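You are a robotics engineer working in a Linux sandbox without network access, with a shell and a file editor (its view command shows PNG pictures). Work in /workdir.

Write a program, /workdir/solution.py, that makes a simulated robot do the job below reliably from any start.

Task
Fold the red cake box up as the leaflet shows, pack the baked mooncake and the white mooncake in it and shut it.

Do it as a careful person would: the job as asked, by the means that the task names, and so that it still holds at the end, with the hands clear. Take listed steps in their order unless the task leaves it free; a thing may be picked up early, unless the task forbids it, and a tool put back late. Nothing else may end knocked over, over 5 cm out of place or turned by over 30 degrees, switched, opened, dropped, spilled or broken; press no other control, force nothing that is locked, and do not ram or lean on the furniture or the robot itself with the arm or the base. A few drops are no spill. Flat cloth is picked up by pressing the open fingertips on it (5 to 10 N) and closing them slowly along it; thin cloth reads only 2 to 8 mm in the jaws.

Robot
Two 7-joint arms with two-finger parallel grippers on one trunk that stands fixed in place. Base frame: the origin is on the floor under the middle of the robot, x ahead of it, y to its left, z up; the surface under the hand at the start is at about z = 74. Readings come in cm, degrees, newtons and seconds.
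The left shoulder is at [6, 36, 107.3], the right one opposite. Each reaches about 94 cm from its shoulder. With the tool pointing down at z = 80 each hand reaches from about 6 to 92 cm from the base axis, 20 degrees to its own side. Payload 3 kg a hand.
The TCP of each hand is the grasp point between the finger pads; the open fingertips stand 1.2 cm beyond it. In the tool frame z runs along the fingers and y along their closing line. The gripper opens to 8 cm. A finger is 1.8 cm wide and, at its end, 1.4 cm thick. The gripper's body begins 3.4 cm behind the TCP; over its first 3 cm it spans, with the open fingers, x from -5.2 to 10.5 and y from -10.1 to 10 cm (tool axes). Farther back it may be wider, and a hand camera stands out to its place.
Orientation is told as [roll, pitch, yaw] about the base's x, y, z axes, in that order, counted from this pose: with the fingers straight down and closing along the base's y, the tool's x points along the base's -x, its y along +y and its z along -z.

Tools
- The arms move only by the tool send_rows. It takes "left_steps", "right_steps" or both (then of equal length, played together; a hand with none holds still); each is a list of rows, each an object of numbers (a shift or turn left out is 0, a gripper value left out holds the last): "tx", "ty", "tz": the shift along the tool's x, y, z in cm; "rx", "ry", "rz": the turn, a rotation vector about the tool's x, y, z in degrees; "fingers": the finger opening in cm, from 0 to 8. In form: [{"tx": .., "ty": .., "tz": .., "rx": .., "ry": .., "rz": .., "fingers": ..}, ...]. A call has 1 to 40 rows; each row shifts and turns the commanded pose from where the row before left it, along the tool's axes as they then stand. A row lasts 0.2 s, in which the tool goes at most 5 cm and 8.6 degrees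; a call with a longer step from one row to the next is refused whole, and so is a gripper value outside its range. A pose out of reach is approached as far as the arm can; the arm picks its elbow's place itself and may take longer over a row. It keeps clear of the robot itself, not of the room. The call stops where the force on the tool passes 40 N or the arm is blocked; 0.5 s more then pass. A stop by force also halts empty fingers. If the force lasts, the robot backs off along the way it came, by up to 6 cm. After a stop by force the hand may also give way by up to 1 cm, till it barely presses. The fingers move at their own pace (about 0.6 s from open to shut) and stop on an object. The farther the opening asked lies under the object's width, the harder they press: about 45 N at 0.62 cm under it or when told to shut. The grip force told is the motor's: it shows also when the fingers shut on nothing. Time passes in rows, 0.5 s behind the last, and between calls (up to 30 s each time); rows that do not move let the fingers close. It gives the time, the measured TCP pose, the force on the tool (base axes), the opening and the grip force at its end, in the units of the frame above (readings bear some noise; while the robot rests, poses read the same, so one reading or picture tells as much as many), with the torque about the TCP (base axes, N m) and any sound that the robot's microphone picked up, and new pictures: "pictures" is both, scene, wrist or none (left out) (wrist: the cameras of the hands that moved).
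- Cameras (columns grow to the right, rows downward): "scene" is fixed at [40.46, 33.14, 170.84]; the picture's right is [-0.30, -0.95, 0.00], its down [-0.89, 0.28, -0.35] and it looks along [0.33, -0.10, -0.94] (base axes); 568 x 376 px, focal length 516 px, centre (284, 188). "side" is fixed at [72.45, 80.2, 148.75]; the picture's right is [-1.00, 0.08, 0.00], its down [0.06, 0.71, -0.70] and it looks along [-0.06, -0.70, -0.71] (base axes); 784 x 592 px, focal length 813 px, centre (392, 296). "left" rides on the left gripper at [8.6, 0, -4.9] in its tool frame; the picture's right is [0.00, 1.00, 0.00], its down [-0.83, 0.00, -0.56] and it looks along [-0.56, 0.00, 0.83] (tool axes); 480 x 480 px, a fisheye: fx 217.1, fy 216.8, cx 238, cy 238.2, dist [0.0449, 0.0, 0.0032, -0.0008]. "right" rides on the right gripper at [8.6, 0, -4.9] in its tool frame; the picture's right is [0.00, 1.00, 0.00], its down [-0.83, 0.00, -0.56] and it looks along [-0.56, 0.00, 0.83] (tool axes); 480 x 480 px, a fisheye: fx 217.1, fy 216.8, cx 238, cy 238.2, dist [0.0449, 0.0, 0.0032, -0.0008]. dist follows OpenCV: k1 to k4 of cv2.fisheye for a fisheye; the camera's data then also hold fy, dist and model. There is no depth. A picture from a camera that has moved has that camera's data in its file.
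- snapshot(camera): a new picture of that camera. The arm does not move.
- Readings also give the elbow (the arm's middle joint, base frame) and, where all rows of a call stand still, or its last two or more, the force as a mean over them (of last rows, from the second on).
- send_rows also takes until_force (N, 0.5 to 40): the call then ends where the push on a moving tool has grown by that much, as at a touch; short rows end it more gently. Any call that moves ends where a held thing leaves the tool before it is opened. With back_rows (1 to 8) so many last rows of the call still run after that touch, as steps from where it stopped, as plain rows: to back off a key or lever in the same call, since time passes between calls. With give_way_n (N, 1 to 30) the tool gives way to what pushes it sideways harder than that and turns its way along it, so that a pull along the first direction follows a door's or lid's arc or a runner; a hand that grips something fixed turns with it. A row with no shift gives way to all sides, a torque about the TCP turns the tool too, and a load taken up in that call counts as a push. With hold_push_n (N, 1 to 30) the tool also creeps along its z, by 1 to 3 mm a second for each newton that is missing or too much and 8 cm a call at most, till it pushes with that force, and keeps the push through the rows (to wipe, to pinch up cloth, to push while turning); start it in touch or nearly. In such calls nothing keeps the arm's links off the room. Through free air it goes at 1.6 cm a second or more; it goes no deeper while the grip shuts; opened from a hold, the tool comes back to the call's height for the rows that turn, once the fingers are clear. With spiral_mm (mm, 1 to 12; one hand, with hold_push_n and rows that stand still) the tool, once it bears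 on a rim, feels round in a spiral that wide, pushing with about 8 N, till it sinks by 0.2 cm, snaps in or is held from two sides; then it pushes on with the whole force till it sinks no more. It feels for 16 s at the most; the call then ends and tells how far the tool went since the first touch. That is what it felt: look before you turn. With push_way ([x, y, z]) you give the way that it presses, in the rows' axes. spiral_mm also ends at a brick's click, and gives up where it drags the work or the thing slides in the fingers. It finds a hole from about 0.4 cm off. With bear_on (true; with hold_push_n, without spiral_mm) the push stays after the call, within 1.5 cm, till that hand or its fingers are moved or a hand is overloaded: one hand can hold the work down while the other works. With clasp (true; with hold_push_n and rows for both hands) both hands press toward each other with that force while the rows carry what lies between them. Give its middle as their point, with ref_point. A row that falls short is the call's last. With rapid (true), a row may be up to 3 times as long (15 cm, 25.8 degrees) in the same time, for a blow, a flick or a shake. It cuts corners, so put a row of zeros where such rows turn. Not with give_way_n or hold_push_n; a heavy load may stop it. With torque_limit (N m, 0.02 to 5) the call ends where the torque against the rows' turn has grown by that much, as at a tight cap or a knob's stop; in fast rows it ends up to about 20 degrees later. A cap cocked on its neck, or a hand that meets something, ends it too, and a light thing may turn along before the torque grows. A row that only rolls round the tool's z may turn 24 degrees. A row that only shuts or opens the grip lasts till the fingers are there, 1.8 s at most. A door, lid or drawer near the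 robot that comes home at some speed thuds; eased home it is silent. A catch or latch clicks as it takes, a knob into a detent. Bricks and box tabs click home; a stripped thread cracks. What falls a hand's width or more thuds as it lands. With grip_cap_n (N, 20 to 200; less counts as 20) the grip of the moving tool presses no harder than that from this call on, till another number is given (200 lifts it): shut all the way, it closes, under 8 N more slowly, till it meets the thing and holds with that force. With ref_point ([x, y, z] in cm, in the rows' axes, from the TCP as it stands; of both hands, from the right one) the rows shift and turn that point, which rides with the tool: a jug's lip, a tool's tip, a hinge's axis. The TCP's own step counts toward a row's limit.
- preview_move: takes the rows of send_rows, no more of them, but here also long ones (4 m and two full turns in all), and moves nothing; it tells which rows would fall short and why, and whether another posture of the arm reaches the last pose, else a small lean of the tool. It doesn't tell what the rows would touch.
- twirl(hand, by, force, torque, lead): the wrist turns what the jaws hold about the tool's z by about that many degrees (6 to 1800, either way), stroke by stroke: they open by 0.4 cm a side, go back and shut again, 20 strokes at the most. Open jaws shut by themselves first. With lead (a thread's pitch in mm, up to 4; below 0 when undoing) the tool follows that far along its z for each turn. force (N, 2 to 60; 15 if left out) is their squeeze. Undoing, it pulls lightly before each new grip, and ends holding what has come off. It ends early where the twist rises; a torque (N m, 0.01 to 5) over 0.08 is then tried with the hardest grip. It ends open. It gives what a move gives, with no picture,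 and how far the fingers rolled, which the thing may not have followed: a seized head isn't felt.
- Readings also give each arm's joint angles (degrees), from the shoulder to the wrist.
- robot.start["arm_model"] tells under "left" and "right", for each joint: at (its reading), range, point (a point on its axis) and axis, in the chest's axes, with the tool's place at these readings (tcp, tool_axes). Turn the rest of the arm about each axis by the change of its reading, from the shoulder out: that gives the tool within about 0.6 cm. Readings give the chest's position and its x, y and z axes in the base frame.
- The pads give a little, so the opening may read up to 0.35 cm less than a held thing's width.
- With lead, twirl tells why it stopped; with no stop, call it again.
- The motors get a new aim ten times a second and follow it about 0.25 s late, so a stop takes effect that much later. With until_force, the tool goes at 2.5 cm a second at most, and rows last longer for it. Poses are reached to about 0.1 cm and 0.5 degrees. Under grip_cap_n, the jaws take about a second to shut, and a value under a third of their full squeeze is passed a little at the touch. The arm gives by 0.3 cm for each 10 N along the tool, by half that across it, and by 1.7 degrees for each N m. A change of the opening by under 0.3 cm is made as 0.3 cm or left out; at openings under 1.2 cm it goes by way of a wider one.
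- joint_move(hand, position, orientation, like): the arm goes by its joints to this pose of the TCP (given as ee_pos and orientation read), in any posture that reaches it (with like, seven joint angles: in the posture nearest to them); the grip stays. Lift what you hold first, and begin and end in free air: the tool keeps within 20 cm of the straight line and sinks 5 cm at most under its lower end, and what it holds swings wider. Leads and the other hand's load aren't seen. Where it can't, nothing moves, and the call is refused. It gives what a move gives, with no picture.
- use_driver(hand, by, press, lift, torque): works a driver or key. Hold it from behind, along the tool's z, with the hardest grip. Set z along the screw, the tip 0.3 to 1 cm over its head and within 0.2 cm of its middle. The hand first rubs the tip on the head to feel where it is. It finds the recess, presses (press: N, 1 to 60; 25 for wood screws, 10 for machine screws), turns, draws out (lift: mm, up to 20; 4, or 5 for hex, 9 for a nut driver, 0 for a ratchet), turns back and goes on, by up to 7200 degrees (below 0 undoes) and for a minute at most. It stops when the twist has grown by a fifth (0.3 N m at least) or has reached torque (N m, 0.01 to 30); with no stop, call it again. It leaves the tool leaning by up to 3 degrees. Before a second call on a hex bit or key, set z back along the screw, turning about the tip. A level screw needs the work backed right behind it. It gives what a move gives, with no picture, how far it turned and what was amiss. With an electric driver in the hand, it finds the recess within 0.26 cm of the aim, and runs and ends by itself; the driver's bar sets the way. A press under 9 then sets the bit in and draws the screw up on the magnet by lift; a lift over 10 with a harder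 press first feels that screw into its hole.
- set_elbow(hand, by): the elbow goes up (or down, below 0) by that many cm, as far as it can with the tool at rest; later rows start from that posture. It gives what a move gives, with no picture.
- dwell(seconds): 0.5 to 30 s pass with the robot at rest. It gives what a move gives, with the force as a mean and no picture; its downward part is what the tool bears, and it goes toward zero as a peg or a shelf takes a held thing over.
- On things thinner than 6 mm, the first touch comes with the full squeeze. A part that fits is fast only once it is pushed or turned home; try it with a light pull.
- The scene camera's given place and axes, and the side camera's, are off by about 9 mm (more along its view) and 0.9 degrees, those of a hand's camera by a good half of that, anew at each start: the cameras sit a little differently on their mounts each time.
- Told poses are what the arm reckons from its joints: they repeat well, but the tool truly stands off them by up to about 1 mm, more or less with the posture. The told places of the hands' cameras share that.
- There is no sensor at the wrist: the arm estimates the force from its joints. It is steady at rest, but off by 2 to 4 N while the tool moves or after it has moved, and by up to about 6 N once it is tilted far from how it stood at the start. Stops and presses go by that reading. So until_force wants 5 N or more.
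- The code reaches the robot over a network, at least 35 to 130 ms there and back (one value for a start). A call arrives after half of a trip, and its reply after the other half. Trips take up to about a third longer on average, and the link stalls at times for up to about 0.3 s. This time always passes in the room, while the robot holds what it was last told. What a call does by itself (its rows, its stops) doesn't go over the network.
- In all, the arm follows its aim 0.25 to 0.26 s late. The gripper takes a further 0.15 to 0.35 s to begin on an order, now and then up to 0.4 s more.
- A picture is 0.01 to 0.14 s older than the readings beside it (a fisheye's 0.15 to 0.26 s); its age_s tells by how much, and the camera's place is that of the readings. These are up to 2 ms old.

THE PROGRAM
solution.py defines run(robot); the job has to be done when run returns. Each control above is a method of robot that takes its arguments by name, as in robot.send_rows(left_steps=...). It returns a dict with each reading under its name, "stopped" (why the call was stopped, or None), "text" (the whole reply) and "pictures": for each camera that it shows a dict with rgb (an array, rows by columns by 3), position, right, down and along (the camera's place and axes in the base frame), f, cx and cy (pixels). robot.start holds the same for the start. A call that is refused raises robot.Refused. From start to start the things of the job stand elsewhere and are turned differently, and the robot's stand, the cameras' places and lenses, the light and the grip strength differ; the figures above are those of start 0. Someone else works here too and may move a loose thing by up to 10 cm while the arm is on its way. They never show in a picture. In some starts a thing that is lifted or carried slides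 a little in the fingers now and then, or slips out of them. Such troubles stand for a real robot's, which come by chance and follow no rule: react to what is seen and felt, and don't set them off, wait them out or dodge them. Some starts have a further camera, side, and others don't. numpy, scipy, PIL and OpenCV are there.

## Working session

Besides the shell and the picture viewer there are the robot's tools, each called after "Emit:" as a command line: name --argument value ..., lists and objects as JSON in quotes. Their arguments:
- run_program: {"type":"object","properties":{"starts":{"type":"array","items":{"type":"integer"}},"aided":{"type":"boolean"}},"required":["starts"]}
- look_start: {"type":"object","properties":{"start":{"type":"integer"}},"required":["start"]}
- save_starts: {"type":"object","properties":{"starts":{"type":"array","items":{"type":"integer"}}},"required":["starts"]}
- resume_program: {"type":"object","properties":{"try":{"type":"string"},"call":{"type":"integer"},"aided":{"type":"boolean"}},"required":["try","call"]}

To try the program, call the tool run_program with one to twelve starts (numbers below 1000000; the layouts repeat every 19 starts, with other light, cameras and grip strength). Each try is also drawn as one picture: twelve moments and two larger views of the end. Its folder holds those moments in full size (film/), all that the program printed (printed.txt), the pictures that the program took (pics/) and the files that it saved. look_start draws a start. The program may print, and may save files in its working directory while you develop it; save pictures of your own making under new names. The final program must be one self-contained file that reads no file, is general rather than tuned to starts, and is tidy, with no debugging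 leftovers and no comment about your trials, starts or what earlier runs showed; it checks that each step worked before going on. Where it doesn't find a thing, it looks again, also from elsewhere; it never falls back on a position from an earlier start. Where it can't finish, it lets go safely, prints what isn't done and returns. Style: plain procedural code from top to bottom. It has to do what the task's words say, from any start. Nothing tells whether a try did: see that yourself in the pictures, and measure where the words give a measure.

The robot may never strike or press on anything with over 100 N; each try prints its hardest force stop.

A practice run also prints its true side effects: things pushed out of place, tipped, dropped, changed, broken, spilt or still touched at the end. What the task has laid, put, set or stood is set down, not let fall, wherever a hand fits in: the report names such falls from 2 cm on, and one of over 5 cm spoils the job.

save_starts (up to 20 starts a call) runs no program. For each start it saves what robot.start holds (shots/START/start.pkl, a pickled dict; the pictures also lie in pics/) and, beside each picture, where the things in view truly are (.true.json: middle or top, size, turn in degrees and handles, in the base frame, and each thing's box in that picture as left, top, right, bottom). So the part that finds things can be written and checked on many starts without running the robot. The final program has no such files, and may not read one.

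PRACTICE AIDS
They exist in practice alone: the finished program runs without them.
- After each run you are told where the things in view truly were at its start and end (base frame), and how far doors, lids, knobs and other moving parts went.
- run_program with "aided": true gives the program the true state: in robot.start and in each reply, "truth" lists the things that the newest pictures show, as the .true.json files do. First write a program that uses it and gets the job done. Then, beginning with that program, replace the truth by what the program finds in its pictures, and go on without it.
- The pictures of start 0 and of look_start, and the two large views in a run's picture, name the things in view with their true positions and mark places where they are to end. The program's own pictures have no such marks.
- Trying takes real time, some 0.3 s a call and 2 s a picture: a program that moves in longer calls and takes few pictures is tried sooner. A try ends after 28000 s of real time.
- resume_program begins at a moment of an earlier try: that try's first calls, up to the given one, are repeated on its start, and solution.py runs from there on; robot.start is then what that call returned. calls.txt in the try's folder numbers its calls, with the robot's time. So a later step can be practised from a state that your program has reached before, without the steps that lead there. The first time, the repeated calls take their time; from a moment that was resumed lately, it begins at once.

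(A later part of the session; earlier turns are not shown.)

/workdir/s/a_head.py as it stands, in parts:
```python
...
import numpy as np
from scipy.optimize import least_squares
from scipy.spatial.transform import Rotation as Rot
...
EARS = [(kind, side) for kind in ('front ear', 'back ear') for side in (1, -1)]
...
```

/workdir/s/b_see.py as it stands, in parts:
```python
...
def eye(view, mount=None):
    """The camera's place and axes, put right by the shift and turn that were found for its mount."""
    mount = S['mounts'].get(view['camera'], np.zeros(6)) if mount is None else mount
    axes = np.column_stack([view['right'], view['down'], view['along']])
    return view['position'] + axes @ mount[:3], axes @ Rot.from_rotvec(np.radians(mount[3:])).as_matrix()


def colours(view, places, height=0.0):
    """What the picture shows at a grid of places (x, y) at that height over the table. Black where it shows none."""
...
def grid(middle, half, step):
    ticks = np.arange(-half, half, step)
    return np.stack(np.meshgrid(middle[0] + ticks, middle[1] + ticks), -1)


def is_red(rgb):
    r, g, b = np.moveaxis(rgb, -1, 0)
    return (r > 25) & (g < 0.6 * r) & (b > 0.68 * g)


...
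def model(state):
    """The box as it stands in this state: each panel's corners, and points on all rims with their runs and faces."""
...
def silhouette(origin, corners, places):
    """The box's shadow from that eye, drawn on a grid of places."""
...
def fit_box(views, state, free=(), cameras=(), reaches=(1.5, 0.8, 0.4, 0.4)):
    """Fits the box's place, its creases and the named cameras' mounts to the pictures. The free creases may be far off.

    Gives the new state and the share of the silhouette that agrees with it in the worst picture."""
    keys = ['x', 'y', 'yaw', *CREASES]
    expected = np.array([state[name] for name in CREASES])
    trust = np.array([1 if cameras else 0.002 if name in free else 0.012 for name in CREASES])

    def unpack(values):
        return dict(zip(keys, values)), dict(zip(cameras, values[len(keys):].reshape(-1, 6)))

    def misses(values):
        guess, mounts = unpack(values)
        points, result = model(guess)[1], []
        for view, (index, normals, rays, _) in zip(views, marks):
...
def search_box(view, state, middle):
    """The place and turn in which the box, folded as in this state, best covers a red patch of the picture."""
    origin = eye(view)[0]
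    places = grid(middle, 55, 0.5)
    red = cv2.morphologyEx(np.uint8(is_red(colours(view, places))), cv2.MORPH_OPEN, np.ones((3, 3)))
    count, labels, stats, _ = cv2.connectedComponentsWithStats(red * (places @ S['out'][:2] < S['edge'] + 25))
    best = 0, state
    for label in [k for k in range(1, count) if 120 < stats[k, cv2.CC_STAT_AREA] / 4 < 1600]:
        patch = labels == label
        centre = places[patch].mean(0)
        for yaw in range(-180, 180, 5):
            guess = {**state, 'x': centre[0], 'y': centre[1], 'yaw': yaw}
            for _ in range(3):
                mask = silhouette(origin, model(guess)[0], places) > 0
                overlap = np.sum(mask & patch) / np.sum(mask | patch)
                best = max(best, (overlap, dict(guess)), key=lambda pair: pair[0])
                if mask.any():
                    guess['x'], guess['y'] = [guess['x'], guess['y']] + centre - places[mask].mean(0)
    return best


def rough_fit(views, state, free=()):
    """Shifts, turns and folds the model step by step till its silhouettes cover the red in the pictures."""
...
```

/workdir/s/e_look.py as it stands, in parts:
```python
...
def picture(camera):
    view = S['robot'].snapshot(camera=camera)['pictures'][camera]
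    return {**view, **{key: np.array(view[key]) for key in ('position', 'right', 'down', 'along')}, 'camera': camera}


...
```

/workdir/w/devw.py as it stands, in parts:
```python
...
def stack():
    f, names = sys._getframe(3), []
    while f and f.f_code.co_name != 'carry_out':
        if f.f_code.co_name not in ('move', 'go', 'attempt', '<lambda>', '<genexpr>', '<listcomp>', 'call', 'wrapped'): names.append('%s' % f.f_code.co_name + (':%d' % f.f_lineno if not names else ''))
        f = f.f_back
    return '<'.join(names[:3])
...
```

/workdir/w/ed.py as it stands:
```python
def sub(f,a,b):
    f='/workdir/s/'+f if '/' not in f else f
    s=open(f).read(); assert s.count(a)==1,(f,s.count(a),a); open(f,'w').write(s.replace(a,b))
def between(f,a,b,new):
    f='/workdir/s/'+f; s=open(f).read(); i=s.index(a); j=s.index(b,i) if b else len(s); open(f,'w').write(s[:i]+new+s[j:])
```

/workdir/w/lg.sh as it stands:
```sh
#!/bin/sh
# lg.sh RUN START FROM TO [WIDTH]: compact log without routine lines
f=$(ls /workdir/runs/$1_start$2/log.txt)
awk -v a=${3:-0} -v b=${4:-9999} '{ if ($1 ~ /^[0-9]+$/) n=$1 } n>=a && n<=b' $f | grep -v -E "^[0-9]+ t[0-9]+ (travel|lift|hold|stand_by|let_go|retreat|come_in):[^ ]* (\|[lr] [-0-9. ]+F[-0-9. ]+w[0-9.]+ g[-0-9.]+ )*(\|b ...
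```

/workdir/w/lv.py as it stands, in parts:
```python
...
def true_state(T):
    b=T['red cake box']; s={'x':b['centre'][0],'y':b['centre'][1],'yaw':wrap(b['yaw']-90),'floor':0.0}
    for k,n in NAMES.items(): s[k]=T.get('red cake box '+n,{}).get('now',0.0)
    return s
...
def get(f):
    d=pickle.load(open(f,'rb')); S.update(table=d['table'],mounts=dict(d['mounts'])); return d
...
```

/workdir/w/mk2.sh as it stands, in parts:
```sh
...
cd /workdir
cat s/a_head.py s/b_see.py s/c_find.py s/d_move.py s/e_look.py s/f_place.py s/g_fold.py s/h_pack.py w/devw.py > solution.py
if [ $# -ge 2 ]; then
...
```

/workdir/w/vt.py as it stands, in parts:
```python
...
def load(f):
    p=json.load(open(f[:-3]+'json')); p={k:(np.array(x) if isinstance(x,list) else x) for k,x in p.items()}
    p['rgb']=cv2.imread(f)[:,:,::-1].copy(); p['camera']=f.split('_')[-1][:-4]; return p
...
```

```bash
cd /workdir; for s in 13 7 2; do echo == $s; grep -E "raise_back" runs/047_start$s/log.txt | grep -v "sweep_ear\|travel" | cut -c1-190; done; echo; sh w/lg.sh 047 13 382 408 200; echo;  sh w/lg.sh 047 7 374 405 200
```

```text
== 13
312 t699 stand_by:788<raise_back  
315 t705 hold:508<raise_back |r 6.51 -0.09 6.65 F -0 -5 17 w7.97 g0.0  
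326 t736 come_in:782<raise_back |l -26.67 0.02 1.12 F 1 -1 -2 w6.00 g0.0 |r 6.49 -0.15 6.66 F -1 -2 15 w7.97 g0.1  
327 t745 raise_back:1026 |l -21.19 -0.04 13.36 F 0 -1 -0 w6.00 g0.2 |r 6.50 -0.12 6.66 F -2 -2 15 w7.97 g0.1 l=1 lf=47 
328 t746 raise_back:1026 |l -23.18 -0.06 10.99 F 1 0 -2 w6.00 g0.1 |r 6.49 -0.12 6.65 F -1 -2 15 w7.97 g0.0  
329 t747 raise_back:1027 |l -28.28 0.05 14.94 F -0 -1 -1 w6.00 g0.1 |r 6.50 -0.12 6.65 F 0 -2 15 w7.97 g0.2 bw=34 l=0 rbe=86 
330 t748 lift:518<raise_back |l -28.23 0.05 14.90 F -1 -1 -2 w6.00 g0.1 |r 6.48 -0.23 7.16 F 0 1 -0 w8.00 g0.1  
331 t749 lift:519<raise_back |l -28.22 0.07 14.88 F -1 -1 -2 w6.00 g0.1 |r 6.49 -0.19 12.99 F -0 1 -2 w8.00 g0.0  
== 7
301 t701 stand_by:788<raise_back  
304 t708 hold:508<raise_back |r 6.53 -0.03 6.55 F -0 -4 17 w7.97 g0.1 |box 52.5 10.4 y-91 t0 fw=90 
305 t708 hold:512<raise_back |r 6.53 -0.03 6.54 F -0 -4 21 w7.97 g0.0  
316 t740 come_in:782<raise_back |l -26.54 -0.13 1.09 F -1 -2 -1 w5.95 g0.0 |r 6.52 -0.09 6.51 F -1 -2 20 w7.97 g0.0  
317 t749 raise_back:1026 |l -20.97 -0.13 13.35 F -1 -2 0 w5.95 g0.0 |r 6.54 -0.06 6.49 F -1 -2 20 w7.97 g0.1 l=1 
318 t750 raise_back:1026 |l -22.95 -0.15 10.89 F -1 -1 -0 w5.95 g0.0 |r 6.55 -0.06 6.49 F -1 -2 20 w7.97 g0.1  
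319 t752 raise_back:1027 |l -27.97 -0.06 14.90 F 1 -2 -3 w5.95 g0.1 |r 6.54 -0.06 6.49 F -1 -2 20 w7.97 g0.1 bw=36 
320 t753 lift:518<raise_back |l -28.07 -0.06 14.91 F 1 -2 -3 w5.95 g0.1 |r 6.53 -0.16 6.91 F -1 1 2 w7.98 g0.0 |box 52.6 10.3 y-91 t0 fw=89 
321 t754 lift:519<raise_back |l -28.08 -0.05 14.90 F -1 -2 -3 w5.95 g0.0 |r 6.55 -0.19 12.78 F -1 1 0 w7.98 g0.0  
== 2
312 t693 stand_by:788<raise_back  
315 t699 hold:508<raise_back |r 6.57 0.07 6.66 F 2 -4 11 w7.99 g0.4  
316 t700 hold:512<raise_back |r 6.57 0.07 6.65 F 1 -4 16 w7.99 g0.8  
317 t700 hold:512<raise_back |r 6.56 0.07 6.65 F 1 -4 18 w7.99 g0.9  
328 t732 come_in:782<raise_back |l -26.58 -0.10 1.12 F -0 -2 -1 w5.96 g0.1 |r 6.57 0.12 6.65 F -1 -4 18 w7.99 g0.9  
329 t740 raise_back:1026 |l -20.98 -0.10 13.36 F 2 -2 -1 w5.96 g0.2 |r 6.61 0.07 6.64 F 0 -3 20 w7.99 g1.0 |box 52.6 10.3 y-90 t0 l=1 rbe=87 
330 t741 raise_back:1026 |l -22.98 -0.16 10.96 F 1 -0 -0 w5.96 g0.0 |r 6.60 0.07 6.64 F 0 -3 19 w7.99 g0.6  
331 t742 raise_back:1027 |l -28.01 -0.09 14.91 F 1 0 0 w5.96 g0.0 |r 6.60 0.07 6.64 F -2 -3 20 w7.99 g0.8 bw=36 
332 t744 lift:518<raise_back |l -27.96 -0.09 14.91 F 1 0 -0 w5.96 g0.0 |r 6.67 -0.01 6.89 F -1 -1 -0 w7.96 g0.1  
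333 t745 lift:519<raise_back |l -27.97 -0.07 14.89 F 1 1 -0 w5.96 g0.2 |r 6.69 -0.07 12.67 F 0 1 -2 w7.96 g0.1  

390 t874 shut:1191 |l -9.73 0.04 5.08 F -0 -0 -1 w6.00 g0.0 |r 7.16 -0.03 6.09 F -2 -2 15 w7.97 g0.2 bw=90 l=6 lbe=90 rbe=90 
391 t875 shut:1192 |l -8.46 0.02 5.18 F -2 -0 0 w6.00 g0.0 |r 7.16 -0.02 6.09 F -1 -2 13 w7.97 g0.3 l=28 
392 t878 shut:1193 |l -8.76 -0.18 5.10 F -0 1 -1 w6.00 g0.0 |r 8.11 0.02 4.30 F 3 2 -1 w7.95 g0.1 |box 53.0 -20.4 y-91 t0 l=26 
393 t880 shut:1195 |l -7.93 -0.08 3.23 F -2 -1 3 w6.00 g0.0 |r 8.14 0.09 4.32 F 2 0 -1 w7.95 g0.0 |box 52.9 -20.3 y-91 t0 l=61 
394 t883 shut:1196 |l -7.92 -0.11 3.18 F -0 -1 0 w6.00 g0.0 |r 8.07 0.00 11.72 F -0 -0 -0 w7.95 g0.0  
395 t888 shut:1197 |l -7.97 -0.17 3.11 F -4 -0 -0 w6.00 g0.3 |r 6.07 -0.02 9.08 F 2 2 0 w7.95 g0.1 |box 53.0 -20.2 y-91 t0 l=63 lf=104 rlw=88 
396 t890 shut:1200 |l -8.04 -0.14 3.27 F -2 -1 3 w6.00 g0.1 |r 6.13 -0.02 8.22 F 1 1 1 w7.95 g0.1 |box 53.0 -20.3 y-91 t0 lf=107 
397 t891 shut:1200 |l -8.07 -0.12 3.00 F -3 -1 3 w6.00 g0.1 |r 6.34 -0.07 7.45 F 2 0 2 w7.95 g0.0 l=66 lf=106 
398 t893 shut:1200 |l -8.10 -0.14 2.64 F -2 0 4 w6.00 g0.1 |r 6.53 -0.02 6.61 F 1 1 1 w7.95 g0.0 l=70 lf=104 
399 t895 shut:1201 |l -8.30 -0.15 2.42 F -5 -0 3 w6.00 g0.2 |r 5.03 -0.04 9.81 F 4 -1 2 w7.97 g0.1 bw=88 l=75 lf=60 
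400 t899 shut:1203 |l -8.37 -0.14 2.40 F -6 -0 2 w6.00 g0.3 |r 4.99 -0.07 6.70 F 2 0 10 w7.95 g0.1 l=92 lf=-22 
401 t902 shut:1204 |l -8.24 -0.17 2.43 F -1 -0 0 w6.00 g0.0 |r 7.80 -0.09 13.36 F -0 0 -0 w7.95 g0.1 |box 53.0 -20.4 y-91 t0 bw=89 l=74 lf=2 
402 t905 shut:1205 |l -16.25 -0.25 12.36 F 1 -0 -2 w6.00 g0.1 |r 7.69 -0.09 13.35 F -0 1 0 w7.95 g0.1 |box 53.0 -20.5 y-91 t0 bw=84 l=68 lf=8 
403 t906 travel:468 bw=49 l=47 rlw=86 
404 t909 travel:474 lbe=88 rbe=87 
405 t910 straighten:457  
  == look cpu 2.9 err 0.01 0.10 yaw 0.1 at 53.0 -20.4 -91 back=84 lid=-2 flap=100 | true bw=49 fw=89 iw=96 l=47 lbe=88 lf=8 lfe=90 llw=90 ls=91 rbe=87 rfe=90 rlw=86 rs=90 wt=83 | share 0.56
  !! TROUBLE the lid does not stay shut

383 t888 shut:1191 |l -9.60 -0.15 4.89 F -2 -0 -1 w5.98 g0.0 |r 7.27 -0.05 6.06 F 0 -3 17 w8.00 g0.1 bw=90 l=5 lbe=90 rbe=90 
384 t890 shut:1192 |l -8.30 -0.08 4.98 F -3 -0 2 w5.98 g0.0 |r 7.27 -0.05 6.06 F 0 -3 16 w8.00 g0.1 l=29 
385 t892 shut:1193 |l -8.93 -0.12 4.94 F -2 -1 -2 w5.98 g0.1 |r 7.94 0.02 5.33 F 5 -6 33 w8.00 g0.6 |box 52.6 9.8 y-91 t0 fw=90 l=24 
386 t895 shut:1195 |l -8.21 -0.10 3.08 F 0 0 0 w5.98 g0.1 |r 7.95 0.02 5.31 F 4 -5 32 w8.00 g0.0 l=60 
387 t898 shut:1196 |l -8.37 -0.13 2.99 F 1 -1 -0 w5.98 g0.0 |r 7.65 -0.11 11.77 F 0 -0 2 w8.00 g0.1 |box 52.6 9.7 y-91 t0 fw=89 
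388 t903 shut:1197 |l -8.22 -0.09 2.93 F -4 1 -2 w5.98 g0.2 |r 5.93 0.01 9.17 F 4 -1 3 w8.00 g0.1 |box 52.6 10.0 y-91 t0 bw=86 l=67 lf=103 
389 t905 shut:1200 |l -8.25 -0.08 3.04 F -2 -1 1 w5.98 g0.3 |r 6.14 0.04 8.28 F 3 -1 3 w8.00 g0.0 l=69 lf=105 
390 t906 shut:1200 |l -8.28 -0.01 2.81 F -2 -3 6 w5.96 g0.1 |r 6.26 -0.05 7.45 F 3 0 2 w8.00 g0.1 bw=87 l=71 
391 t907 shut:1200 |l -8.30 -0.05 2.38 F -3 -0 4 w5.98 g0.1 |r 6.48 -0.06 6.63 F 2 0 3 w8.00 g0.1 l=76 lf=104 
392 t910 shut:1201 |l -8.27 -0.07 2.34 F -2 0 3 w5.98 g0.0 |r 5.06 -0.07 9.78 F -1 -1 2 w8.00 g0.1 lf=95 
393 t913 shut:1203 |l -8.36 -0.09 2.21 F -1 1 -2 w5.98 g0.0 |r 4.88 -0.05 6.31 F -2 -1 4 w8.00 g0.1 |box 52.6 9.9 y-91 t0 l=94 lf=86 llw=89 
394 t916 shut:1204 |l -8.37 -0.09 2.20 F -1 1 -2 w5.98 g0.1 |r 7.91 -0.13 13.35 F -1 -0 1 w8.00 g0.0  
395 t920 shut:1205 |l -16.26 -0.15 12.13 F 0 0 -2 w5.98 g0.1 |r 7.90 -0.12 13.36 F -1 -0 2 w8.00 g0.1  
398 t926 straighten:457  
400 t932 straighten:457  
  == look cpu 2.9 err -0.00 -0.05 yaw 0.2 at 52.6 9.8 -91 back=86 lid=92 flap=90 | true bw=87 fw=89 iw=93 l=94 lbe=90 lf=86 lfe=90 llw=89 ls=91 rbe=90 rfe=90 rlw=88 rs=91 wt=86 | share 0.6
403 t939 run:1254<run<<module>  
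```

```bash
cd /workdir; cat w/ft.py; ls runs/047_start13/*.pkl | tail -5; python - <<'P'
import json,glob,collections
H=collections.defaultdict(set)
for f in glob.glob('shots/*/pics/*.true.json')+glob.glob('shots/*/*.true.json'):
    d=json.load(open(f)); T=d['things'] if isinstance(d,dict) else d
    for t in T:
        if 'centre' in t and 'size' in t: H[t['name']].add((round(t['centre'][2],1),tuple(round(x,1) for x in t['size'])))
for k,v in H.items(): print(k,len(v),sorted(v)[:2],sorted(v)[-1])
P
```

```text
import sys,glob,time
exec(open('/workdir/w/lv.py').read().split("if __name__")[0])
from multiprocessing import Pool
def sh(n): return n[0]+n[1] if isinstance(n,str) else ''.join(w[0] for w in n[0].split())+'%+d'%n[1]
def one(f):
    d=get(f); t=time.time(); tr=true_state(d['T'])
    if not d['views']: return ''
    b=dict(d['before'])
    for k in CREASES:
        if abs(b[k])>200: b[k]=tr[k]
    st,share=fit_box(d['views'],rough_fit(d['views'],b,d['creases']),d['creases'])
    _,ts=fit_box(d['views'],tr)
    return '%s sh %.2f (true %.2f) e %.2f %.2f %.1f t%.0f '%(f[14:].replace('start','').replace('look_','').replace('.pkl',''),share,ts,st['x']-tr['x'],st['y']-tr['y'],wrap(st['yaw']-tr['yaw']),time.time()-t)+' '.join('%s%s %.0f/%.0f'%('*' if k in d['creases'] else '',sh(k),st[k],tr[k]) for k in CREASES if abs(st[k]-tr[k])>5)
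if __name__=='__main__':
    fs=sorted(sum([glob.glob('/workdir/runs/%s*/look_*.pkl'%a) for a in sys.argv[1:]],[]))
    with Pool(8) as p:
        for o in p.map(one,fs): print(o)
runs/047_start13/look_360.pkl
runs/047_start13/look_381.pkl
runs/047_start13/look_408.pkl
runs/047_start13/look_451.pkl
runs/047_start13/look_502.pkl
red cake box 2 [(74.1, (17.3, 13.3, 0.3)), (74.2, (17.3, 13.3, 0.3))] (74.2, (17.3, 13.3, 0.3))
baked mooncake 1 [(76.1, (5.4, 5.4, 2.6))] (76.1, (5.4, 5.4, 2.6))
white mooncake 1 [(76.1, (5.4, 5.4, 2.6))] (76.1, (5.4, 5.4, 2.6))
cake box leaflet 1 [(87.3, (42.0, 19.3, 26.5))] (87.3, (42.0, 19.3, 26.5))
cake board 1 [(74.4, (9.0, 18.0, 0.8))] (74.4, (9.0, 18.0, 0.8))
```

```bash
cd /workdir; cat > w/e1.py <<'P'
exec(open('/workdir/w/ed.py').read())
between('b_see.py','def rough_fit(',None,'''def rough_fit(views, state, free=()):
    """Shifts, turns and folds the model step by step till its silhouettes cover the red in the pictures."""
    places = grid(model(state)[1].mean(0), 40, 0.4)
    targets = [(eye(view)[0], colours(view, places)) for view in views]
    targets = [(origin, is_red(rgb), rgb.sum(-1) > 0) for origin, rgb in targets]

    def misfit(guess):
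        corners = model(guess)[0]
        wrong = sum(np.sum(((silhouette(origin, corners, places) > 0) != red) & seen) for origin, red, seen in targets)
        return wrong + 0.3 * sum(abs(guess[name] - state[name]) for name in free)

    best = state
    for size in (4, 2, 1, 0.5):
        if 'lid' in free and size > 0.5:
            swings = [{**best, 'back': back, 'lid': lid} for back in range(10, 91, 10) for lid in range(0, 101, 10)]
            best = min([best, *swings], key=misfit)
        for key, step in (('x', size), ('y', size), ('yaw', 2 * size)) * 2:
            best = min(({**best, key: best[key] + k * step} for k in (0, -1, 1)), key=misfit)
        for name in free if size < 2 else ():
            best = min(({**best, name: angle} for angle in (best[name], *range(-30, 121, 10))), key=misfit)
    return best


''' ) if False else None
P
grep -n "^def " s/b_see.py s/c_find.py; cat w/lv.py | head -30
```

```text
s/b_see.py:5:def eye(view, mount=None):
s/b_see.py:12:def colours(view, places, height=0.0):
s/b_see.py:29:def grid(middle, half, step):
s/b_see.py:34:def is_red(rgb):
s/b_see.py:39:def is_wood(rgb):
s/b_see.py:44:def rim(shape):
s/b_see.py:58:def model(state):
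s/b_see.py:76:def shadow(origin, points):
s/b_see.py:81:def silhouette(origin, corners, places):
s/b_see.py:92:def edge_marks(view, state, reach):
s/b_see.py:124:def fit_box(views, state, free=(), cameras=(), reaches=(1.5, 0.8, 0.4, 0.4)):
s/b_see.py:156:def search_box(view, state, middle):
s/b_see.py:177:def rough_fit(views, state, free=()):
s/c_find.py:3:def table_edge(views, first, last):
s/c_find.py:30:def looks_like(cake, rgb):
s/c_find.py:37:def spot_cake(view, cake, middle, half, foot=BOARD):
import sys,glob,pickle,time
import numpy as np
for f in ('a_head','b_see','c_find'): exec(open(f'/workdir/s/{f}.py').read())
np.set_printoptions(precision=2,suppress=True,linewidth=200)
NAMES={'front':'front wall','top':'wall top','inner':'inner wall','back':'back wall','lid':'lid','flap':'lid flap'}
for sg,w in ((1,'right'),(-1,'left')):
    NAMES.update({('side',sg):w+' side',('front ear',sg):w+' front ear',('back ear',sg):w+' back ear',('wing',sg):w+' lid wing'})
def true_state(T):
    b=T['red cake box']; s={'x':b['centre'][0],'y':b['centre'][1],'yaw':wrap(b['yaw']-90),'floor':0.0}
    for k,n in NAMES.items(): s[k]=T.get('red cake box '+n,{}).get('now',0.0)
    return s
def pix(view,P):
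    o,A=eye(view); x,y,z=((P-o)@A).T; r=np.hypot(x,y)+1e-9; th=np.arctan2(r,z)
    sc=th*np.polyval([*view['dist'][::-1],1],th**2)/r if view.get('model')=='fisheye' else 1/z
    return np.stack([view['cx']+view['f']*sc*x,view['cy']+view.get('fy',view['f'])*sc*y],-1)
def draw(view,state,col=(0,255,0),k=1.6):
    im=cv2.resize(view['rgb'][:,:,::-1].copy(),None,fx=k,fy=k,interpolation=cv2.INTER_CUBIC)
    for p in pix(view,model(state)[1]): cv2.circle(im,tuple(np.int32(np.round((p+0.5)*k-0.5))),1,col,-1)
    return im
def get(f):
    d=pickle.load(open(f,'rb')); S.update(table=d['table'],mounts=dict(d['mounts'])); return d
if __name__=='__main__':
    d=get(glob.glob('/workdir/runs/%s/look_%03d.pkl'%(sys.argv[1],int(sys.argv[2])))[0])
    st=true_state(d['T']) if len(sys.argv)>3 else d['after']
    cv2.imwrite('/workdir/w/v.png',np.hstack([draw(v,st) for v in d['views']]))
```

```bash
cd /workdir; cat > w/e1.py <<'P'
exec(open('/workdir/w/ed.py').read())
sub('b_see.py','''    for size in (4, 2, 1, 0.5):
        for key''','''    for size in (4, 2, 1, 0.5):
        if 'lid' in free and size > 0.5:
            swings = [{**best, 'back': back, 'lid': lid} for back in range(10, 91, 10) for lid in range(0, 101, 10)]
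            best = min([best, *swings], key=misfit)
        for key''')
sub('b_see.py','''def search_box(''','''def cover(views, state):
    """How well the model's silhouette and the red around it cover each other, in the worst picture."""
    corners, points = model(state)[:2]
    places, shares = grid(points.mean(0), 45, 0.25), []
    for view in views:
        rgb, mask = colours(view, places), silhouette(eye(view)[0], corners, places)
        near = (cv2.dilate(mask, np.ones((33, 33))) > 0) & (rgb.sum(-1) > 0)
        shares.append(np.sum(near & is_red(rgb) & (mask > 0)) / max(np.sum(near & (is_red(rgb) | (mask > 0))), 1))
    return min(shares)


def search_box(''')
sub('/workdir/w/ft.py',"    return '%s sh %.2f (true %.2f) e","    return 'cov %.2f (true %.2f, was %.2f) '%(cover(d['views'],st),cover(d['views'],tr),cover(d['views'],d['after']))+'%s sh %.2f (true %.2f) e")
P
python w/e1.py; OMP_NUM_THREADS=1 python w/ft.py 047_start13 047_start7 | cut -c1-170
```

```text
cov 0.97 (true 0.97, was 0.97) 047_13/039 sh 0.99 (true 0.99) e -0.01 -0.02 0.3 t7 
cov 0.97 (true 0.97, was 0.97) 047_13/054 sh 1.00 (true 1.00) e -0.01 -0.03 0.3 t7 
cov 0.97 (true 0.98, was 0.97) 047_13/072 sh 0.98 (true 0.99) e 0.01 -0.03 0.0 t8 
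cov 0.94 (true 0.94, was 0.94) 047_13/104 sh 0.87 (true 0.88) e 0.03 -0.02 -0.1 t10 fe-1 2/-9 be+1 5/-6 be-1 3/-9
cov 0.95 (true 0.94, was 0.95) 047_13/147 sh 0.81 (true 0.82) e 0.03 -0.09 -0.4 t9 
cov 0.86 (true 0.86, was 0.86) 047_13/162 sh 0.83 (true 0.83) e 0.03 0.01 0.1 t8 be+1 83/77 be-1 88/77
cov 0.85 (true 0.85, was 0.85) 047_13/195 sh 0.75 (true 0.76) e 0.02 -0.09 -0.3 t9 be+1 87/77 be-1 91/77 *fr 84/89
cov 0.96 (true 0.95, was 0.96) 047_13/212 sh 0.94 (true 0.95) e 0.02 0.05 0.3 t8 s+1 97/91 be+1 89/77 be-1 96/77 to 74/82
cov 0.96 (true 0.95, was 0.96) 047_13/230 sh 0.94 (true 0.94) e 0.01 -0.02 -0.2 t8 be+1 92/77 be-1 97/77 to 67/82
cov 0.94 (true 0.92, was 0.94) 047_13/263 sh 0.89 (true 0.90) e 0.01 -0.06 -0.3 t9 be+1 92/77 be-1 97/77 to 68/82 *w+1 97/86
cov 0.88 (true 0.86, was 0.88) 047_13/281 sh 0.90 (true 0.89) e -0.02 -0.04 0.2 t7 be+1 95/77 be-1 99/77 to 58/82
cov 0.85 (true 0.84, was 0.85) 047_13/296 sh 0.86 (true 0.84) e -0.05 0.05 0.1 t8 be+1 98/77 be-1 102/77 to 48/82
cov 0.82 (true 0.81, was 0.82) 047_13/311 sh 0.82 (true 0.80) e -0.06 -0.01 -0.5 t9 be+1 102/77 be-1 103/77 to 55/82 in 85/97
cov 0.87 (true 0.85, was 0.87) 047_13/337 sh 0.78 (true 0.75) e -0.07 0.03 -0.4 t9 to 53/83 in 75/96 *ba 28/34 li 13/0 fl 52/46 w-1 97/90
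cov 0.81 (true 0.79, was 0.81) 047_13/360 sh 0.74 (true 0.73) e 0.02 0.03 -0.5 t9 to 55/83 in 32/96 ba 22/34 li 20/0
cov 0.75 (true 0.73, was 0.75) 047_13/381 sh 0.79 (true 0.78) e -0.02 0.01 -0.4 t7 to 54/83 in 32/96 ba 26/34 li 15/0 w+1 91/86 w-1 95/90
cov 0.74 (true 0.73, was 0.74) 047_13/408 sh 0.41 (true 0.54) e -0.01 0.09 0.2 t11 be+1 68/87 be-1 73/88 to 54/83 in 33/96 *ba 85/49 *li -2/47 *fl 101/8 w+1 96/86 w-1 100
cov 0.69 (true 0.69, was 0.15) 047_13/451 sh 0.67 (true 0.78) e 0.08 0.22 0.1 t8 be-1 73/88 to 31/83 in 55/96 *ba 80/49 *li -0/47 *fl 120/8 w+1 92/86 w-1 95/90
cov 0.62 (true 0.69, was 0.70) 047_13/502 sh 0.41 (true 0.57) e 0.03 1.28 179.9 t8 be+1 73/87 be-1 56/88 fr 74/89 to 57/83 in 34/96 *ba 68/49 *li 104/47 *fl -10/8 w+1 97/
cov 0.96 (true 0.96, was 0.96) 047_7/038 sh 1.00 (true 1.00) e -0.01 -0.07 0.2 t8 
cov 0.96 (true 0.97, was 0.96) 047_7/056 sh 0.98 (true 0.99) e 0.00 -0.02 -0.1 t7 
cov 0.96 (true 0.95, was 0.96) 047_7/090 sh 0.88 (true 0.89) e 0.01 -0.04 -0.1 t8 
cov 0.95 (true 0.93, was 0.95) 047_7/133 sh 0.83 (true 0.82) e 0.02 -0.02 -0.0 t7 to 5/-0
cov 0.89 (true 0.88, was 0.89) 047_7/148 sh 0.85 (true 0.85) e -0.02 -0.05 0.1 t8 fe-1 84/79 be+1 89/78 be-1 85/78
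cov 0.89 (true 0.89, was 0.89) 047_7/181 sh 0.80 (true 0.80) e 0.04 -0.13 -0.1 t9 be+1 89/77 be-1 90/77 ba 7/1 li -9/-1
cov 0.96 (true 0.95, was 0.96) 047_7/199 sh 0.94 (true 0.94) e -0.00 -0.06 -0.0 t6 be+1 90/77 be-1 83/77
cov 0.96 (true 0.96, was 0.96) 047_7/218 sh 0.96 (true 0.95) e 0.01 -0.04 0.4 t9 be+1 90/77 to 76/82
cov 0.95 (true 0.93, was 0.95) 047_7/251 sh 0.96 (true 0.94) e 0.02 0.03 -0.6 t7 be+1 93/77 be-1 83/77 to 76/82 *w+1 97/88
cov 0.92 (true 0.90, was 0.92) 047_7/268 sh 0.93 (true 0.93) e 0.02 -0.00 -0.4 t6 be+1 96/77 be-1 85/77 to 75/82
cov 0.91 (true 0.88, was 0.91) 047_7/285 sh 0.86 (true 0.85) e 0.06 -0.04 -0.4 t8 be+1 99/77 be-1 89/77 to 74/82
cov 0.85 (true 0.83, was 0.85) 047_7/300 sh 0.82 (true 0.82) e -0.03 -0.02 0.1 t8 be+1 100/77 be-1 94/77 to 72/82
cov 0.89 (true 0.87, was 0.89) 047_7/326 sh 0.83 (true 0.80) e -0.06 -0.06 0.0 t7 to 71/86 *ba 28/36 li 15/0 w+1 94/88 w-1 96/90
cov 0.84 (true 0.83, was 0.84) 047_7/351 sh 0.77 (true 0.77) e -0.04 -0.02 -0.0 t4 to 68/86 ba 25/35 li 18/0 w+1 94/88
cov 0.78 (true 0.76, was 0.78) 047_7/373 sh 0.78 (true 0.78) e -0.09 -0.02 0.2 t2 to 67/86 ba 28/35 li 14/0 w+1 93/88 w-1 97/90
cov 0.77 (true 0.79, was 0.79) 047_7/402 sh 0.69 (true 0.98) e -0.07 -0.06 0.1 t4 s-1 96/91 to 41/86 *ba 68/87 *li -223/94 *fl 30/86 w+1 99/88 w-1 100/89
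```

```bash
cd /workdir; cat > w/lv2.py <<'P'
exec(open('/workdir/w/lv.py').read().split("if __name__")[0])
rows=[]
for a in sys.argv[1:]:
    r,n=a.split(':'); d=get(glob.glob('/workdir/runs/%s/look_%03d.pkl'%(r,int(n)))[0]); st=true_state(d['T'])
    corners,points=model(st)[:2]; places=grid(points.mean(0),22,0.15); ims=[]
    for v in d['views']:
        rgb=colours(v,places); m=silhouette(eye(v)[0],corners,places)>0; red=is_red(rgb)
        ims.append(np.uint8(rgb)[:,:,::-1]); ims.append(np.uint8(np.stack([m&~red,m&red,red&~m],-1)*255))
    rows.append(np.hstack(ims))
cv2.imwrite('/workdir/w/v.png',np.vstack(rows))
P
python w/lv2.py 047_start13:381 047_start13:408 047_start7:402
```

```text
(no output)
```

View /workdir/w/v.png

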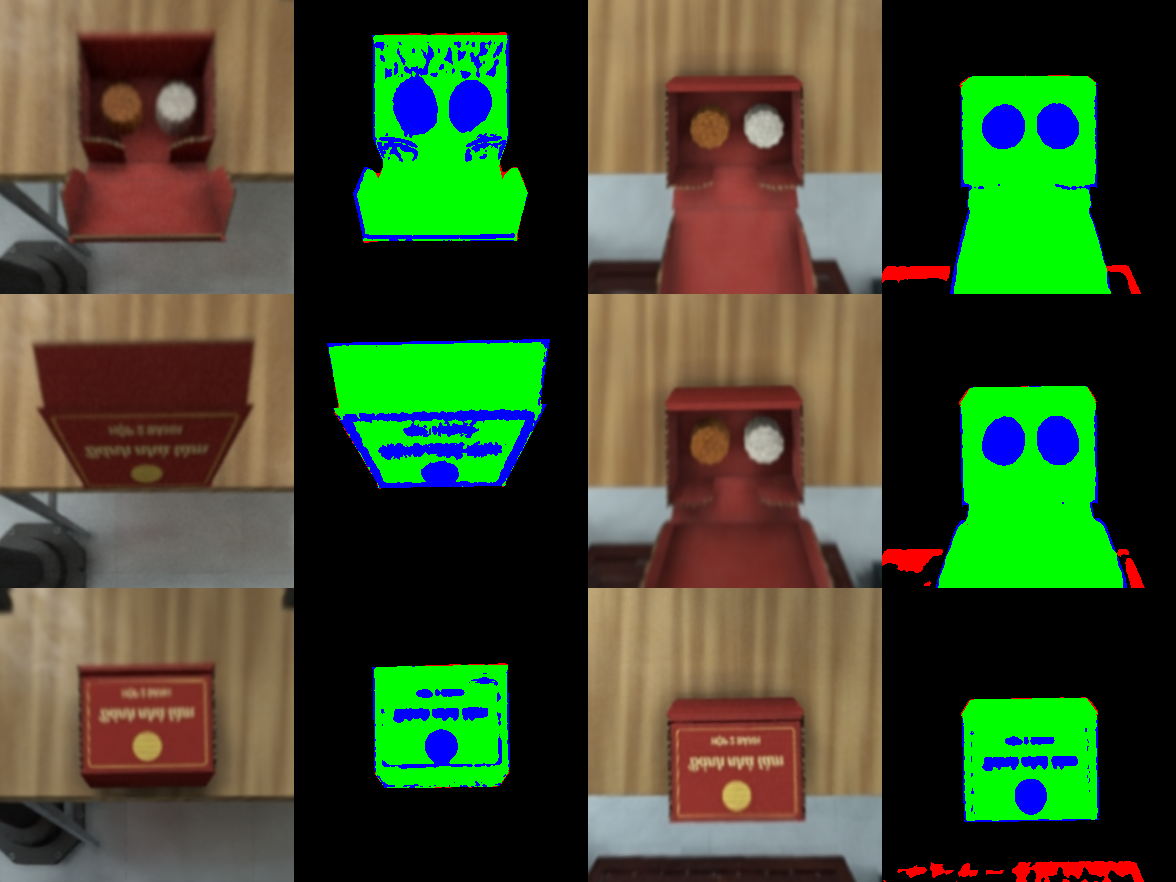

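```bash
cd /workdir; cat > w/e1.py <<'P'
exec(open('/workdir/w/ed.py').read())
sub('a_head.py','from scipy.optimize','from scipy.ndimage import binary_fill_holes\nfrom scipy.optimize')
sub('b_see.py','''def is_wood(''','''def red_patches(rgb, step):
    """The red in a grid of colours, with the print, the cakes and the shadows inside it filled in."""
    brush = np.ones((2 * round(0.5 / step) + 1,) * 2)
    return binary_fill_holes(cv2.morphologyEx(np.uint8(is_red(rgb)), cv2.MORPH_CLOSE, brush))


def is_wood(''')
sub('b_see.py',"(origin, is_red(rgb), rgb.sum(-1) > 0) for","(origin, red_patches(rgb, 0.4), rgb.sum(-1) > 0) for")
sub('b_see.py','''        shares.append(np.sum(near & is_red(rgb) & (mask > 0)) / max(np.sum(near & (is_red(rgb) | (mask > 0))), 1))
''','''        red = red_patches(rgb, 0.25)
        shares.append(np.sum(near & red & (mask > 0)) / max(np.sum(near & (red | (mask > 0))), 1))
''')
sub('b_see.py',"np.uint8(is_red(colours(view, places))), cv2.MORPH_OPEN","np.uint8(red_patches(colours(view, places), 0.5)), cv2.MORPH_OPEN")
sub('b_see.py',"0.002 if name in free","0.005 if name in free")
sub('/workdir/w/ft.py',"    st,share=","    for k in ('top','inner',*EARS,'back','lid'):\n        if k not in d['creases'] and tr['front']>80: b[k]=tr[k]+3\n    st,share=")
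P
python w/e1.py; OMP_NUM_THREADS=1 python w/ft.py 047_start13 047_start7 047_start0 | awk '{ $1=""; print }' | sed -E 's/, was [0-9.]+//; s/ t[0-9]+ / /; s/true //g' | cut -c1-150
```

```text
 0.96 (0.96) 047_0/039 sh 0.99 (0.99) e -0.13 0.06 0.3 t8
 0.95 (0.95) 047_0/054 sh 1.00 (1.00) e -0.02 0.03 0.1 t8
 0.96 (0.95) 047_0/074 sh 0.99 (0.99) e -0.04 -0.03 -0.4 t9
 0.91 (0.92) 047_0/108 sh 0.87 (0.85) e -0.05 -0.04 -0.4 fe+1 2/-6 be+1 3/-6
 0.92 (0.91) 047_0/150 sh 0.83 (0.83) e -0.02 0.05 -0.2 t10
 0.87 (0.87) 047_0/165 sh 0.82 (0.82) e -0.08 0.09 -0.2 be-1 79/74
 0.86 (0.85) 047_0/198 sh 0.75 (0.74) e -0.08 0.03 -0.4 be-1 85/73 *fr 82/90 in 104/99
 0.96 (0.95) 047_0/215 sh 0.98 (0.98) e -0.16 0.07 -0.4 be+1 79/74
 0.97 (0.96) 047_0/234 sh 0.98 (0.98) e -0.13 0.03 0.2 t9
 0.95 (0.95) 047_0/249 sh 0.92 (0.98) e -0.15 0.09 -0.5 fl 59/0
 0.96 (0.94) 047_0/281 sh 0.96 (0.96) e -0.06 0.06 0.2 be+1 80/74 *w+1 92/86 *w-1 95/90
 0.86 (0.85) 047_0/298 sh 0.82 (0.82) e -0.18 0.06 -0.0 be+1 86/74 fl 7/0 w-1 97/90
 0.85 (0.84) 047_0/315 sh 0.83 (0.82) e -0.07 0.01 -0.1 be+1 86/74 in 105/99 w-1 96/90
 0.82 (0.80) 047_0/330 sh 0.79 (0.79) e -0.13 0.03 -0.2 be+1 87/74 be-1 80/73 w-1 96/90
 0.83 (0.82) 047_0/364 sh 0.83 (0.83) e -0.14 0.05 -0.1 *li 4/-1 w-1 97/90
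 0.81 (0.80) 047_0/389 sh 0.82 (0.80) e -0.13 0.02 -0.2 in 92/87 w-1 96/90
 0.82 (0.81) 047_0/413 sh 0.80 (0.79) e -0.12 0.00 -0.2 w-1 97/90
 0.97 (0.98) 047_13/039 sh 0.99 (0.99) e -0.01 -0.02 0.3 t7
 0.97 (0.97) 047_13/054 sh 1.00 (1.00) e -0.01 -0.03 0.3 t9
 0.97 (0.98) 047_13/072 sh 0.98 (0.99) e 0.01 -0.02 0.0 t8
 0.95 (0.95) 047_13/104 sh 0.86 (0.88) e 0.04 -0.02 -0.1 fe-1 2/-9 be+1 5/-6 be-1 3/-9
 0.96 (0.95) 047_13/147 sh 0.81 (0.82) e 0.03 -0.10 -0.4 t9
 0.85 (0.85) 047_13/162 sh 0.83 (0.83) e 0.03 0.01 0.1 be+1 83/77 be-1 88/77
 0.84 (0.84) 047_13/195 sh 0.76 (0.76) e 0.01 -0.09 -0.2 be-1 83/77 *fr 84/89
 0.97 (0.96) 047_13/212 sh 0.94 (0.95) e 0.04 0.05 0.3 s+1 97/91
 0.97 (0.97) 047_13/230 sh 0.94 (0.94) e -0.00 -0.02 -0.2 be-1 82/77
 0.96 (0.95) 047_13/263 sh 0.89 (0.90) e 0.01 -0.06 -0.3 be+1 82/77 be-1 82/77 *w+1 97/86 *w-1 95/90
 0.87 (0.86) 047_13/281 sh 0.89 (0.89) e -0.03 -0.04 0.2 be+1 83/77 be-1 82/77
 0.85 (0.84) 047_13/296 sh 0.85 (0.84) e -0.04 0.05 0.1 be+1 83/77 be-1 82/77
 0.81 (0.80) 047_13/311 sh 0.80 (0.80) e -0.08 -0.01 -0.5 w-1 95/90
 0.84 (0.82) 047_13/337 sh 0.76 (0.75) e -0.05 0.03 -0.3 *ba 24/34 li 18/0 w-1 96/90
 0.84 (0.83) 047_13/360 sh 0.72 (0.73) e 0.02 0.03 -0.4 ba 21/34 li 21/0
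 0.85 (0.83) 047_13/381 sh 0.79 (0.78) e -0.05 0.02 -0.5 ba 27/34 li 14/0 w+1 91/86 w-1 96/90
 0.80 (0.85) 047_13/408 sh 0.39 (0.54) e -0.07 0.09 0.1 *ba 85/49 *li -2/47 *fl 101/8 w+1 95/86 w-1 100/90
 0.75 (0.82) 047_13/451 sh 0.64 (0.78) e 0.07 0.22 0.3 *ba 80/49 *li -1/47 *fl 110/8 w+1 92/86 w-1 96/90
 0.77 (0.86) 047_13/502 sh 0.46 (0.57) e -0.08 0.08 -179.9 to 96/83 in 110/96 *ba 87/49 *li 56/47 *fl -26/8 w+1 96/86 w-1 99/90
 0.97 (0.97) 047_7/038 sh 1.00 (1.00) e -0.01 -0.07 0.2 t8
 0.97 (0.97) 047_7/056 sh 0.98 (0.99) e 0.00 -0.02 -0.1 t10
 0.97 (0.96) 047_7/090 sh 0.90 (0.89) e 0.01 -0.04 -0.1 t11
 0.96 (0.94) 047_7/133 sh 0.83 (0.82) e 0.03 -0.03 -0.1 to 6/-0
 0.86 (0.86) 047_7/148 sh 0.85 (0.85) e -0.02 -0.05 0.1 fe-1 84/79 be+1 89/78 be-1 85/78
 0.86 (0.87) 047_7/181 sh 0.81 (0.80) e 0.06 -0.14 -0.1 be-1 82/77 ba 7/1 li -9/-1
 0.97 (0.96) 047_7/199 sh 0.95 (0.94) e -0.03 -0.05 -0.0 t7
 0.97 (0.97) 047_7/218 sh 0.96 (0.95) e 0.01 -0.04 0.4 be+1 83/77
 0.97 (0.95) 047_7/251 sh 0.96 (0.94) e 0.01 0.03 -0.6 be-1 82/77 *w+1 98/88
 0.92 (0.89) 047_7/268 sh 0.94 (0.93) e 0.03 0.00 -0.4 be+1 83/77
 0.88 (0.87) 047_7/285 sh 0.85 (0.85) e 0.02 -0.04 -0.5 be+1 84/77 be-1 90/77
 0.83 (0.81) 047_7/300 sh 0.82 (0.82) e -0.02 -0.02 0.1 be+1 83/77 be-1 83/77 li 6/-0
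 0.85 (0.84) 047_7/326 sh 0.80 (0.80) e -0.07 -0.05 0.0 *ba 27/36 li 17/0 w-1 96/90
 0.84 (0.83) 047_7/351 sh 0.80 (0.77) e -0.04 -0.01 -0.0 ba 27/35 li 16/0 w+1 94/88 w-1 96/90
 0.87 (0.83) 047_7/373 sh 0.80 (0.78) e -0.10 -0.01 0.2 li 10/0 fl 38/44 w+1 94/88 w-1 97/90
 0.70 (0.96) 047_7/402 sh 0.63 (0.98) e 0.04 -0.06 -0.0 to 92/86 *li -22/94 *fl 0/86 w+1 93/88 w-1 97/89
```

```bash
cd /workdir; cat > w/t9.py <<'P'
exec(open('/workdir/w/lv.py').read().split("if __name__")[0])
import collections
for run in sorted(glob.glob('/workdir/runs/04[567]_*')):
    I=collections.defaultdict(list);O=collections.defaultdict(list)
    for f in sorted(glob.glob(run+'/look_*.pkl'))[::2]:
        d=get(f)
        if not d['views']: continue
        st=true_state(d['T']); corners,points=model(st)[:2]; places=grid(points.mean(0),40,0.3)
        for v in d['views']:
            rgb=colours(v,places); m=silhouette(eye(v)[0],corners,places); red=is_red(rgb)
            I[v['camera']].append(rgb[(cv2.erode(m,np.ones((5,5)))>0)&red]); O[v['camera']].append(rgb[(cv2.dilate(m,np.ones((9,9)))==0)&red])
    for c in I:
        a=np.vstack(I[c]); b=np.vstack(O[c]); q=lambda x:np.percentile(x[:,1]/x[:,0],[5,50,90,97]) if len(x) else 0
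        print(run[-11:],c[0],'in',q(a),'r',np.percentile(a[:,0],[3,50]).round(),'out n%d'%len(b),q(b),np.median(b[:,0]).round() if len(b) else '')
P
python w/t9.py
```

```text
/045_start0 l in [0.4  0.43 0.45 0.46] r [ 75. 135.] out n22492 [0.35 0.37 0.56 0.59] 78.0
/045_start0 r in [0.41 0.44 0.47 0.48] r [ 81. 132.] out n82542 [0.44 0.55 0.59 0.6 ] 45.0
/045_start1 l in [0.37 0.43 0.45 0.46] r [ 85. 177.] out n6999 [0.35 0.37 0.57 0.59] 112.0
/045_start1 r in [0.31 0.42 0.45 0.46] r [102. 175.] out n60547 [0.41 0.55 0.59 0.6 ] 65.0
045_start13 l in [0.36 0.41 0.44 0.45] r [ 61. 132.] out n10384 [0.34 0.41 0.54 0.58] 78.0
045_start13 r in [0.32 0.42 0.45 0.47] r [ 78. 135.] out n60831 [0.38 0.55 0.59 0.6 ] 51.0
/045_start6 l in [0.33 0.37 0.4  0.41] r [ 70. 145.] out n6454 [0.29 0.44 0.57 0.59] 74.0
/045_start6 r in [0.3  0.39 0.42 0.43] r [ 82. 145.] out n66805 [0.43 0.51 0.56 0.58] 50.0
/046_start0 l in [0.17 0.42 0.45 0.46] r [ 43. 126.] out n17587 [0.35 0.39 0.56 0.59] 79.0
/046_start0 r in [0.39 0.44 0.47 0.53] r [ 47. 120.] out n45979 [0.47 0.55 0.59 0.6 ] 43.0
046_start13 l in [0.22 0.41 0.44 0.47] r [ 47. 131.] out n9888 [0.35 0.44 0.58 0.59] 79.0
046_start13 r in [0.37 0.42 0.45 0.46] r [ 71. 138.] out n67024 [0.43 0.56 0.59 0.6 ] 52.0
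/046_start2 l in [0.39 0.42 0.44 0.45] r [ 86. 158.] out n6988 [0.34 0.39 0.54 0.58] 89.0
/046_start2 r in [0.39 0.43 0.46 0.47] r [ 92. 158.] out n35406 [0.37 0.56 0.59 0.6 ] 59.0
/046_start6 l in [0.27 0.37 0.4  0.41] r [ 66. 144.] out n3461 [0.29 0.44 0.58 0.59] 72.0
/046_start6 r in [0.35 0.39 0.42 0.44] r [ 83. 146.] out n51078 [0.45 0.52 0.57 0.59] 52.0
/047_start0 l in [0.2  0.42 0.45 0.46] r [ 43. 136.] out n16408 [0.35 0.38 0.56 0.59] 82.0
/047_start0 r in [0.38 0.44 0.46 0.47] r [ 62. 122.] out n56345 [0.46 0.55 0.59 0.6 ] 42.0
047_start13 l in [0.27 0.41 0.44 0.46] r [ 51. 133.] out n10751 [0.35 0.45 0.58 0.59] 80.0
047_start13 r in [0.37 0.42 0.45 0.47] r [ 67. 129.] out n61937 [0.4  0.56 0.59 0.6 ] 51.0
/047_start2 l in [0.25 0.41 0.44 0.45] r [ 58. 152.] out n12502 [0.34 0.4  0.56 0.59] 85.0
/047_start2 r in [0.39 0.43 0.46 0.47] r [ 86. 159.] out n55835 [0.37 0.56 0.59 0.6 ] 65.0
/047_start7 l in [0.19 0.42 0.45 0.46] r [ 40. 117.] out n8452 [0.33 0.4  0.58 0.59] 63.0
/047_start7 r in [0.4  0.44 0.46 0.48] r [ 70. 136.] out n49960 [0.38 0.56 0.59 0.6 ] 47.0
```

```bash
cd /workdir; cat > w/e1.py <<'P'
exec(open('/workdir/w/ed.py').read())
between('b_see.py','def red_patches(','def is_wood(','''def red_patches(rgb, step):
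    """The card's own red in a grid of colours, with the print, the cakes and the shadows inside it filled in."""
    red, r, g = is_red(rgb), rgb[..., 0], rgb[..., 1]
    if red.any():
        vivid = red & (r - g >= np.percentile((r - g)[red], 90))
        red &= g < r * (np.median(g[vivid] / r[vivid]) + 0.09)
    brush = np.ones((2 * round(0.5 / step) + 1,) * 2)
    return binary_fill_holes(cv2.morphologyEx(np.uint8(red), cv2.MORPH_CLOSE, brush))


''')
sub('b_see.py','''            swings = [{**best, 'back': back, 'lid': lid} for back in range(10, 91, 10) for lid in range(0, 101, 10)]
''','''            swings = [{**best, 'back': back, 'lid': lid, 'flap': flap}
                      for back in range(10, 91, 10) for lid in range(0, 101, 10) for flap in (10, 50, 90)]
''')
sub('b_see.py',"if 'lid' in free and size > 0.5:","if 'lid' in free and size in (4, 1):")
P
python w/e1.py; OMP_NUM_THREADS=1 python w/ft.py 047_start13 047_start7 047_start0 | awk '{ $1=""; print }' | sed -E 's/, was [0-9.]+//; s/ t[0-9]+ / /; s/true //g' | grep -E "/(3[1-9]|4|5|2[89])" | cut -c1-150
```

```text
 0.95 (0.94) 047_0/281 sh 0.96 (0.96) e -0.07 0.06 0.2 be+1 80/74 *w-1 95/90
 0.94 (0.90) 047_0/298 sh 0.82 (0.82) e -0.18 0.05 -0.0 be+1 86/74 fl 6/0 w-1 97/90
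 0.93 (0.90) 047_0/315 sh 0.83 (0.82) e -0.07 0.01 -0.1 be+1 86/74 in 105/99 w-1 96/90
 0.94 (0.90) 047_0/330 sh 0.79 (0.79) e -0.13 0.03 -0.2 be+1 87/74 be-1 80/73 w-1 96/90
 0.89 (0.87) 047_0/364 sh 0.83 (0.83) e -0.14 0.05 -0.1 w-1 96/90
 0.88 (0.86) 047_0/389 sh 0.82 (0.80) e -0.13 0.03 -0.2 in 92/87 w-1 96/90
 0.88 (0.86) 047_0/413 sh 0.82 (0.79) e -0.13 -0.01 -0.3 in 92/87 w-1 96/90
 0.95 (0.93) 047_13/281 sh 0.89 (0.89) e -0.03 -0.04 0.2 be+1 83/77 be-1 82/77
 0.94 (0.91) 047_13/296 sh 0.85 (0.84) e -0.04 0.05 0.1 be+1 83/77 be-1 82/77
 0.94 (0.92) 047_13/311 sh 0.79 (0.80) e -0.06 -0.00 -0.5 w-1 95/90
 0.93 (0.91) 047_13/337 sh 0.76 (0.75) e -0.06 0.03 -0.3 *ba 25/34 li 17/0 w-1 97/90
 0.92 (0.89) 047_13/360 sh 0.72 (0.73) e 0.02 0.03 -0.4 ba 21/34 li 21/0
 0.93 (0.90) 047_13/381 sh 0.78 (0.78) e -0.05 0.02 -0.5 ba 25/34 li 16/0 w-1 96/90
 0.85 (0.81) 047_13/408 sh 0.39 (0.54) e -0.05 0.09 0.1 *ba 84/49 *li -1/47 *fl 101/8 w+1 95/86 w-1 99/90
 0.84 (0.83) 047_13/451 sh 0.65 (0.78) e -0.11 0.22 0.1 *ba 54/49 *li 41/47 *fl 122/8 w-1 97/90
 0.76 (0.81) 047_13/502 sh 0.44 (0.57) e -0.15 0.09 -179.9 to 97/83 in 111/96 *ba 87/49 *li 53/47 *fl -28/8 w+1 96/86 w-1 99/90
 0.95 (0.92) 047_7/285 sh 0.85 (0.85) e 0.03 -0.04 -0.5 be+1 83/77 be-1 83/77
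 0.90 (0.91) 047_7/326 sh 0.80 (0.80) e -0.07 -0.05 0.0 *ba 27/36 li 17/0 w-1 96/90
 0.91 (0.90) 047_7/351 sh 0.77 (0.77) e -0.05 -0.01 -0.0 ba 26/35 li 17/0 w+1 94/88 w-1 96/90
 0.92 (0.90) 047_7/373 sh 0.80 (0.78) e -0.10 -0.01 0.2 li 10/0 fl 38/44 w+1 94/88 w-1 97/90
 0.85 (0.82) 047_7/402 sh 0.89 (0.98) e -0.00 -0.03 0.2 be+1 70/90 be-1 74/90 *fl 62/86 w-1 96/89
```

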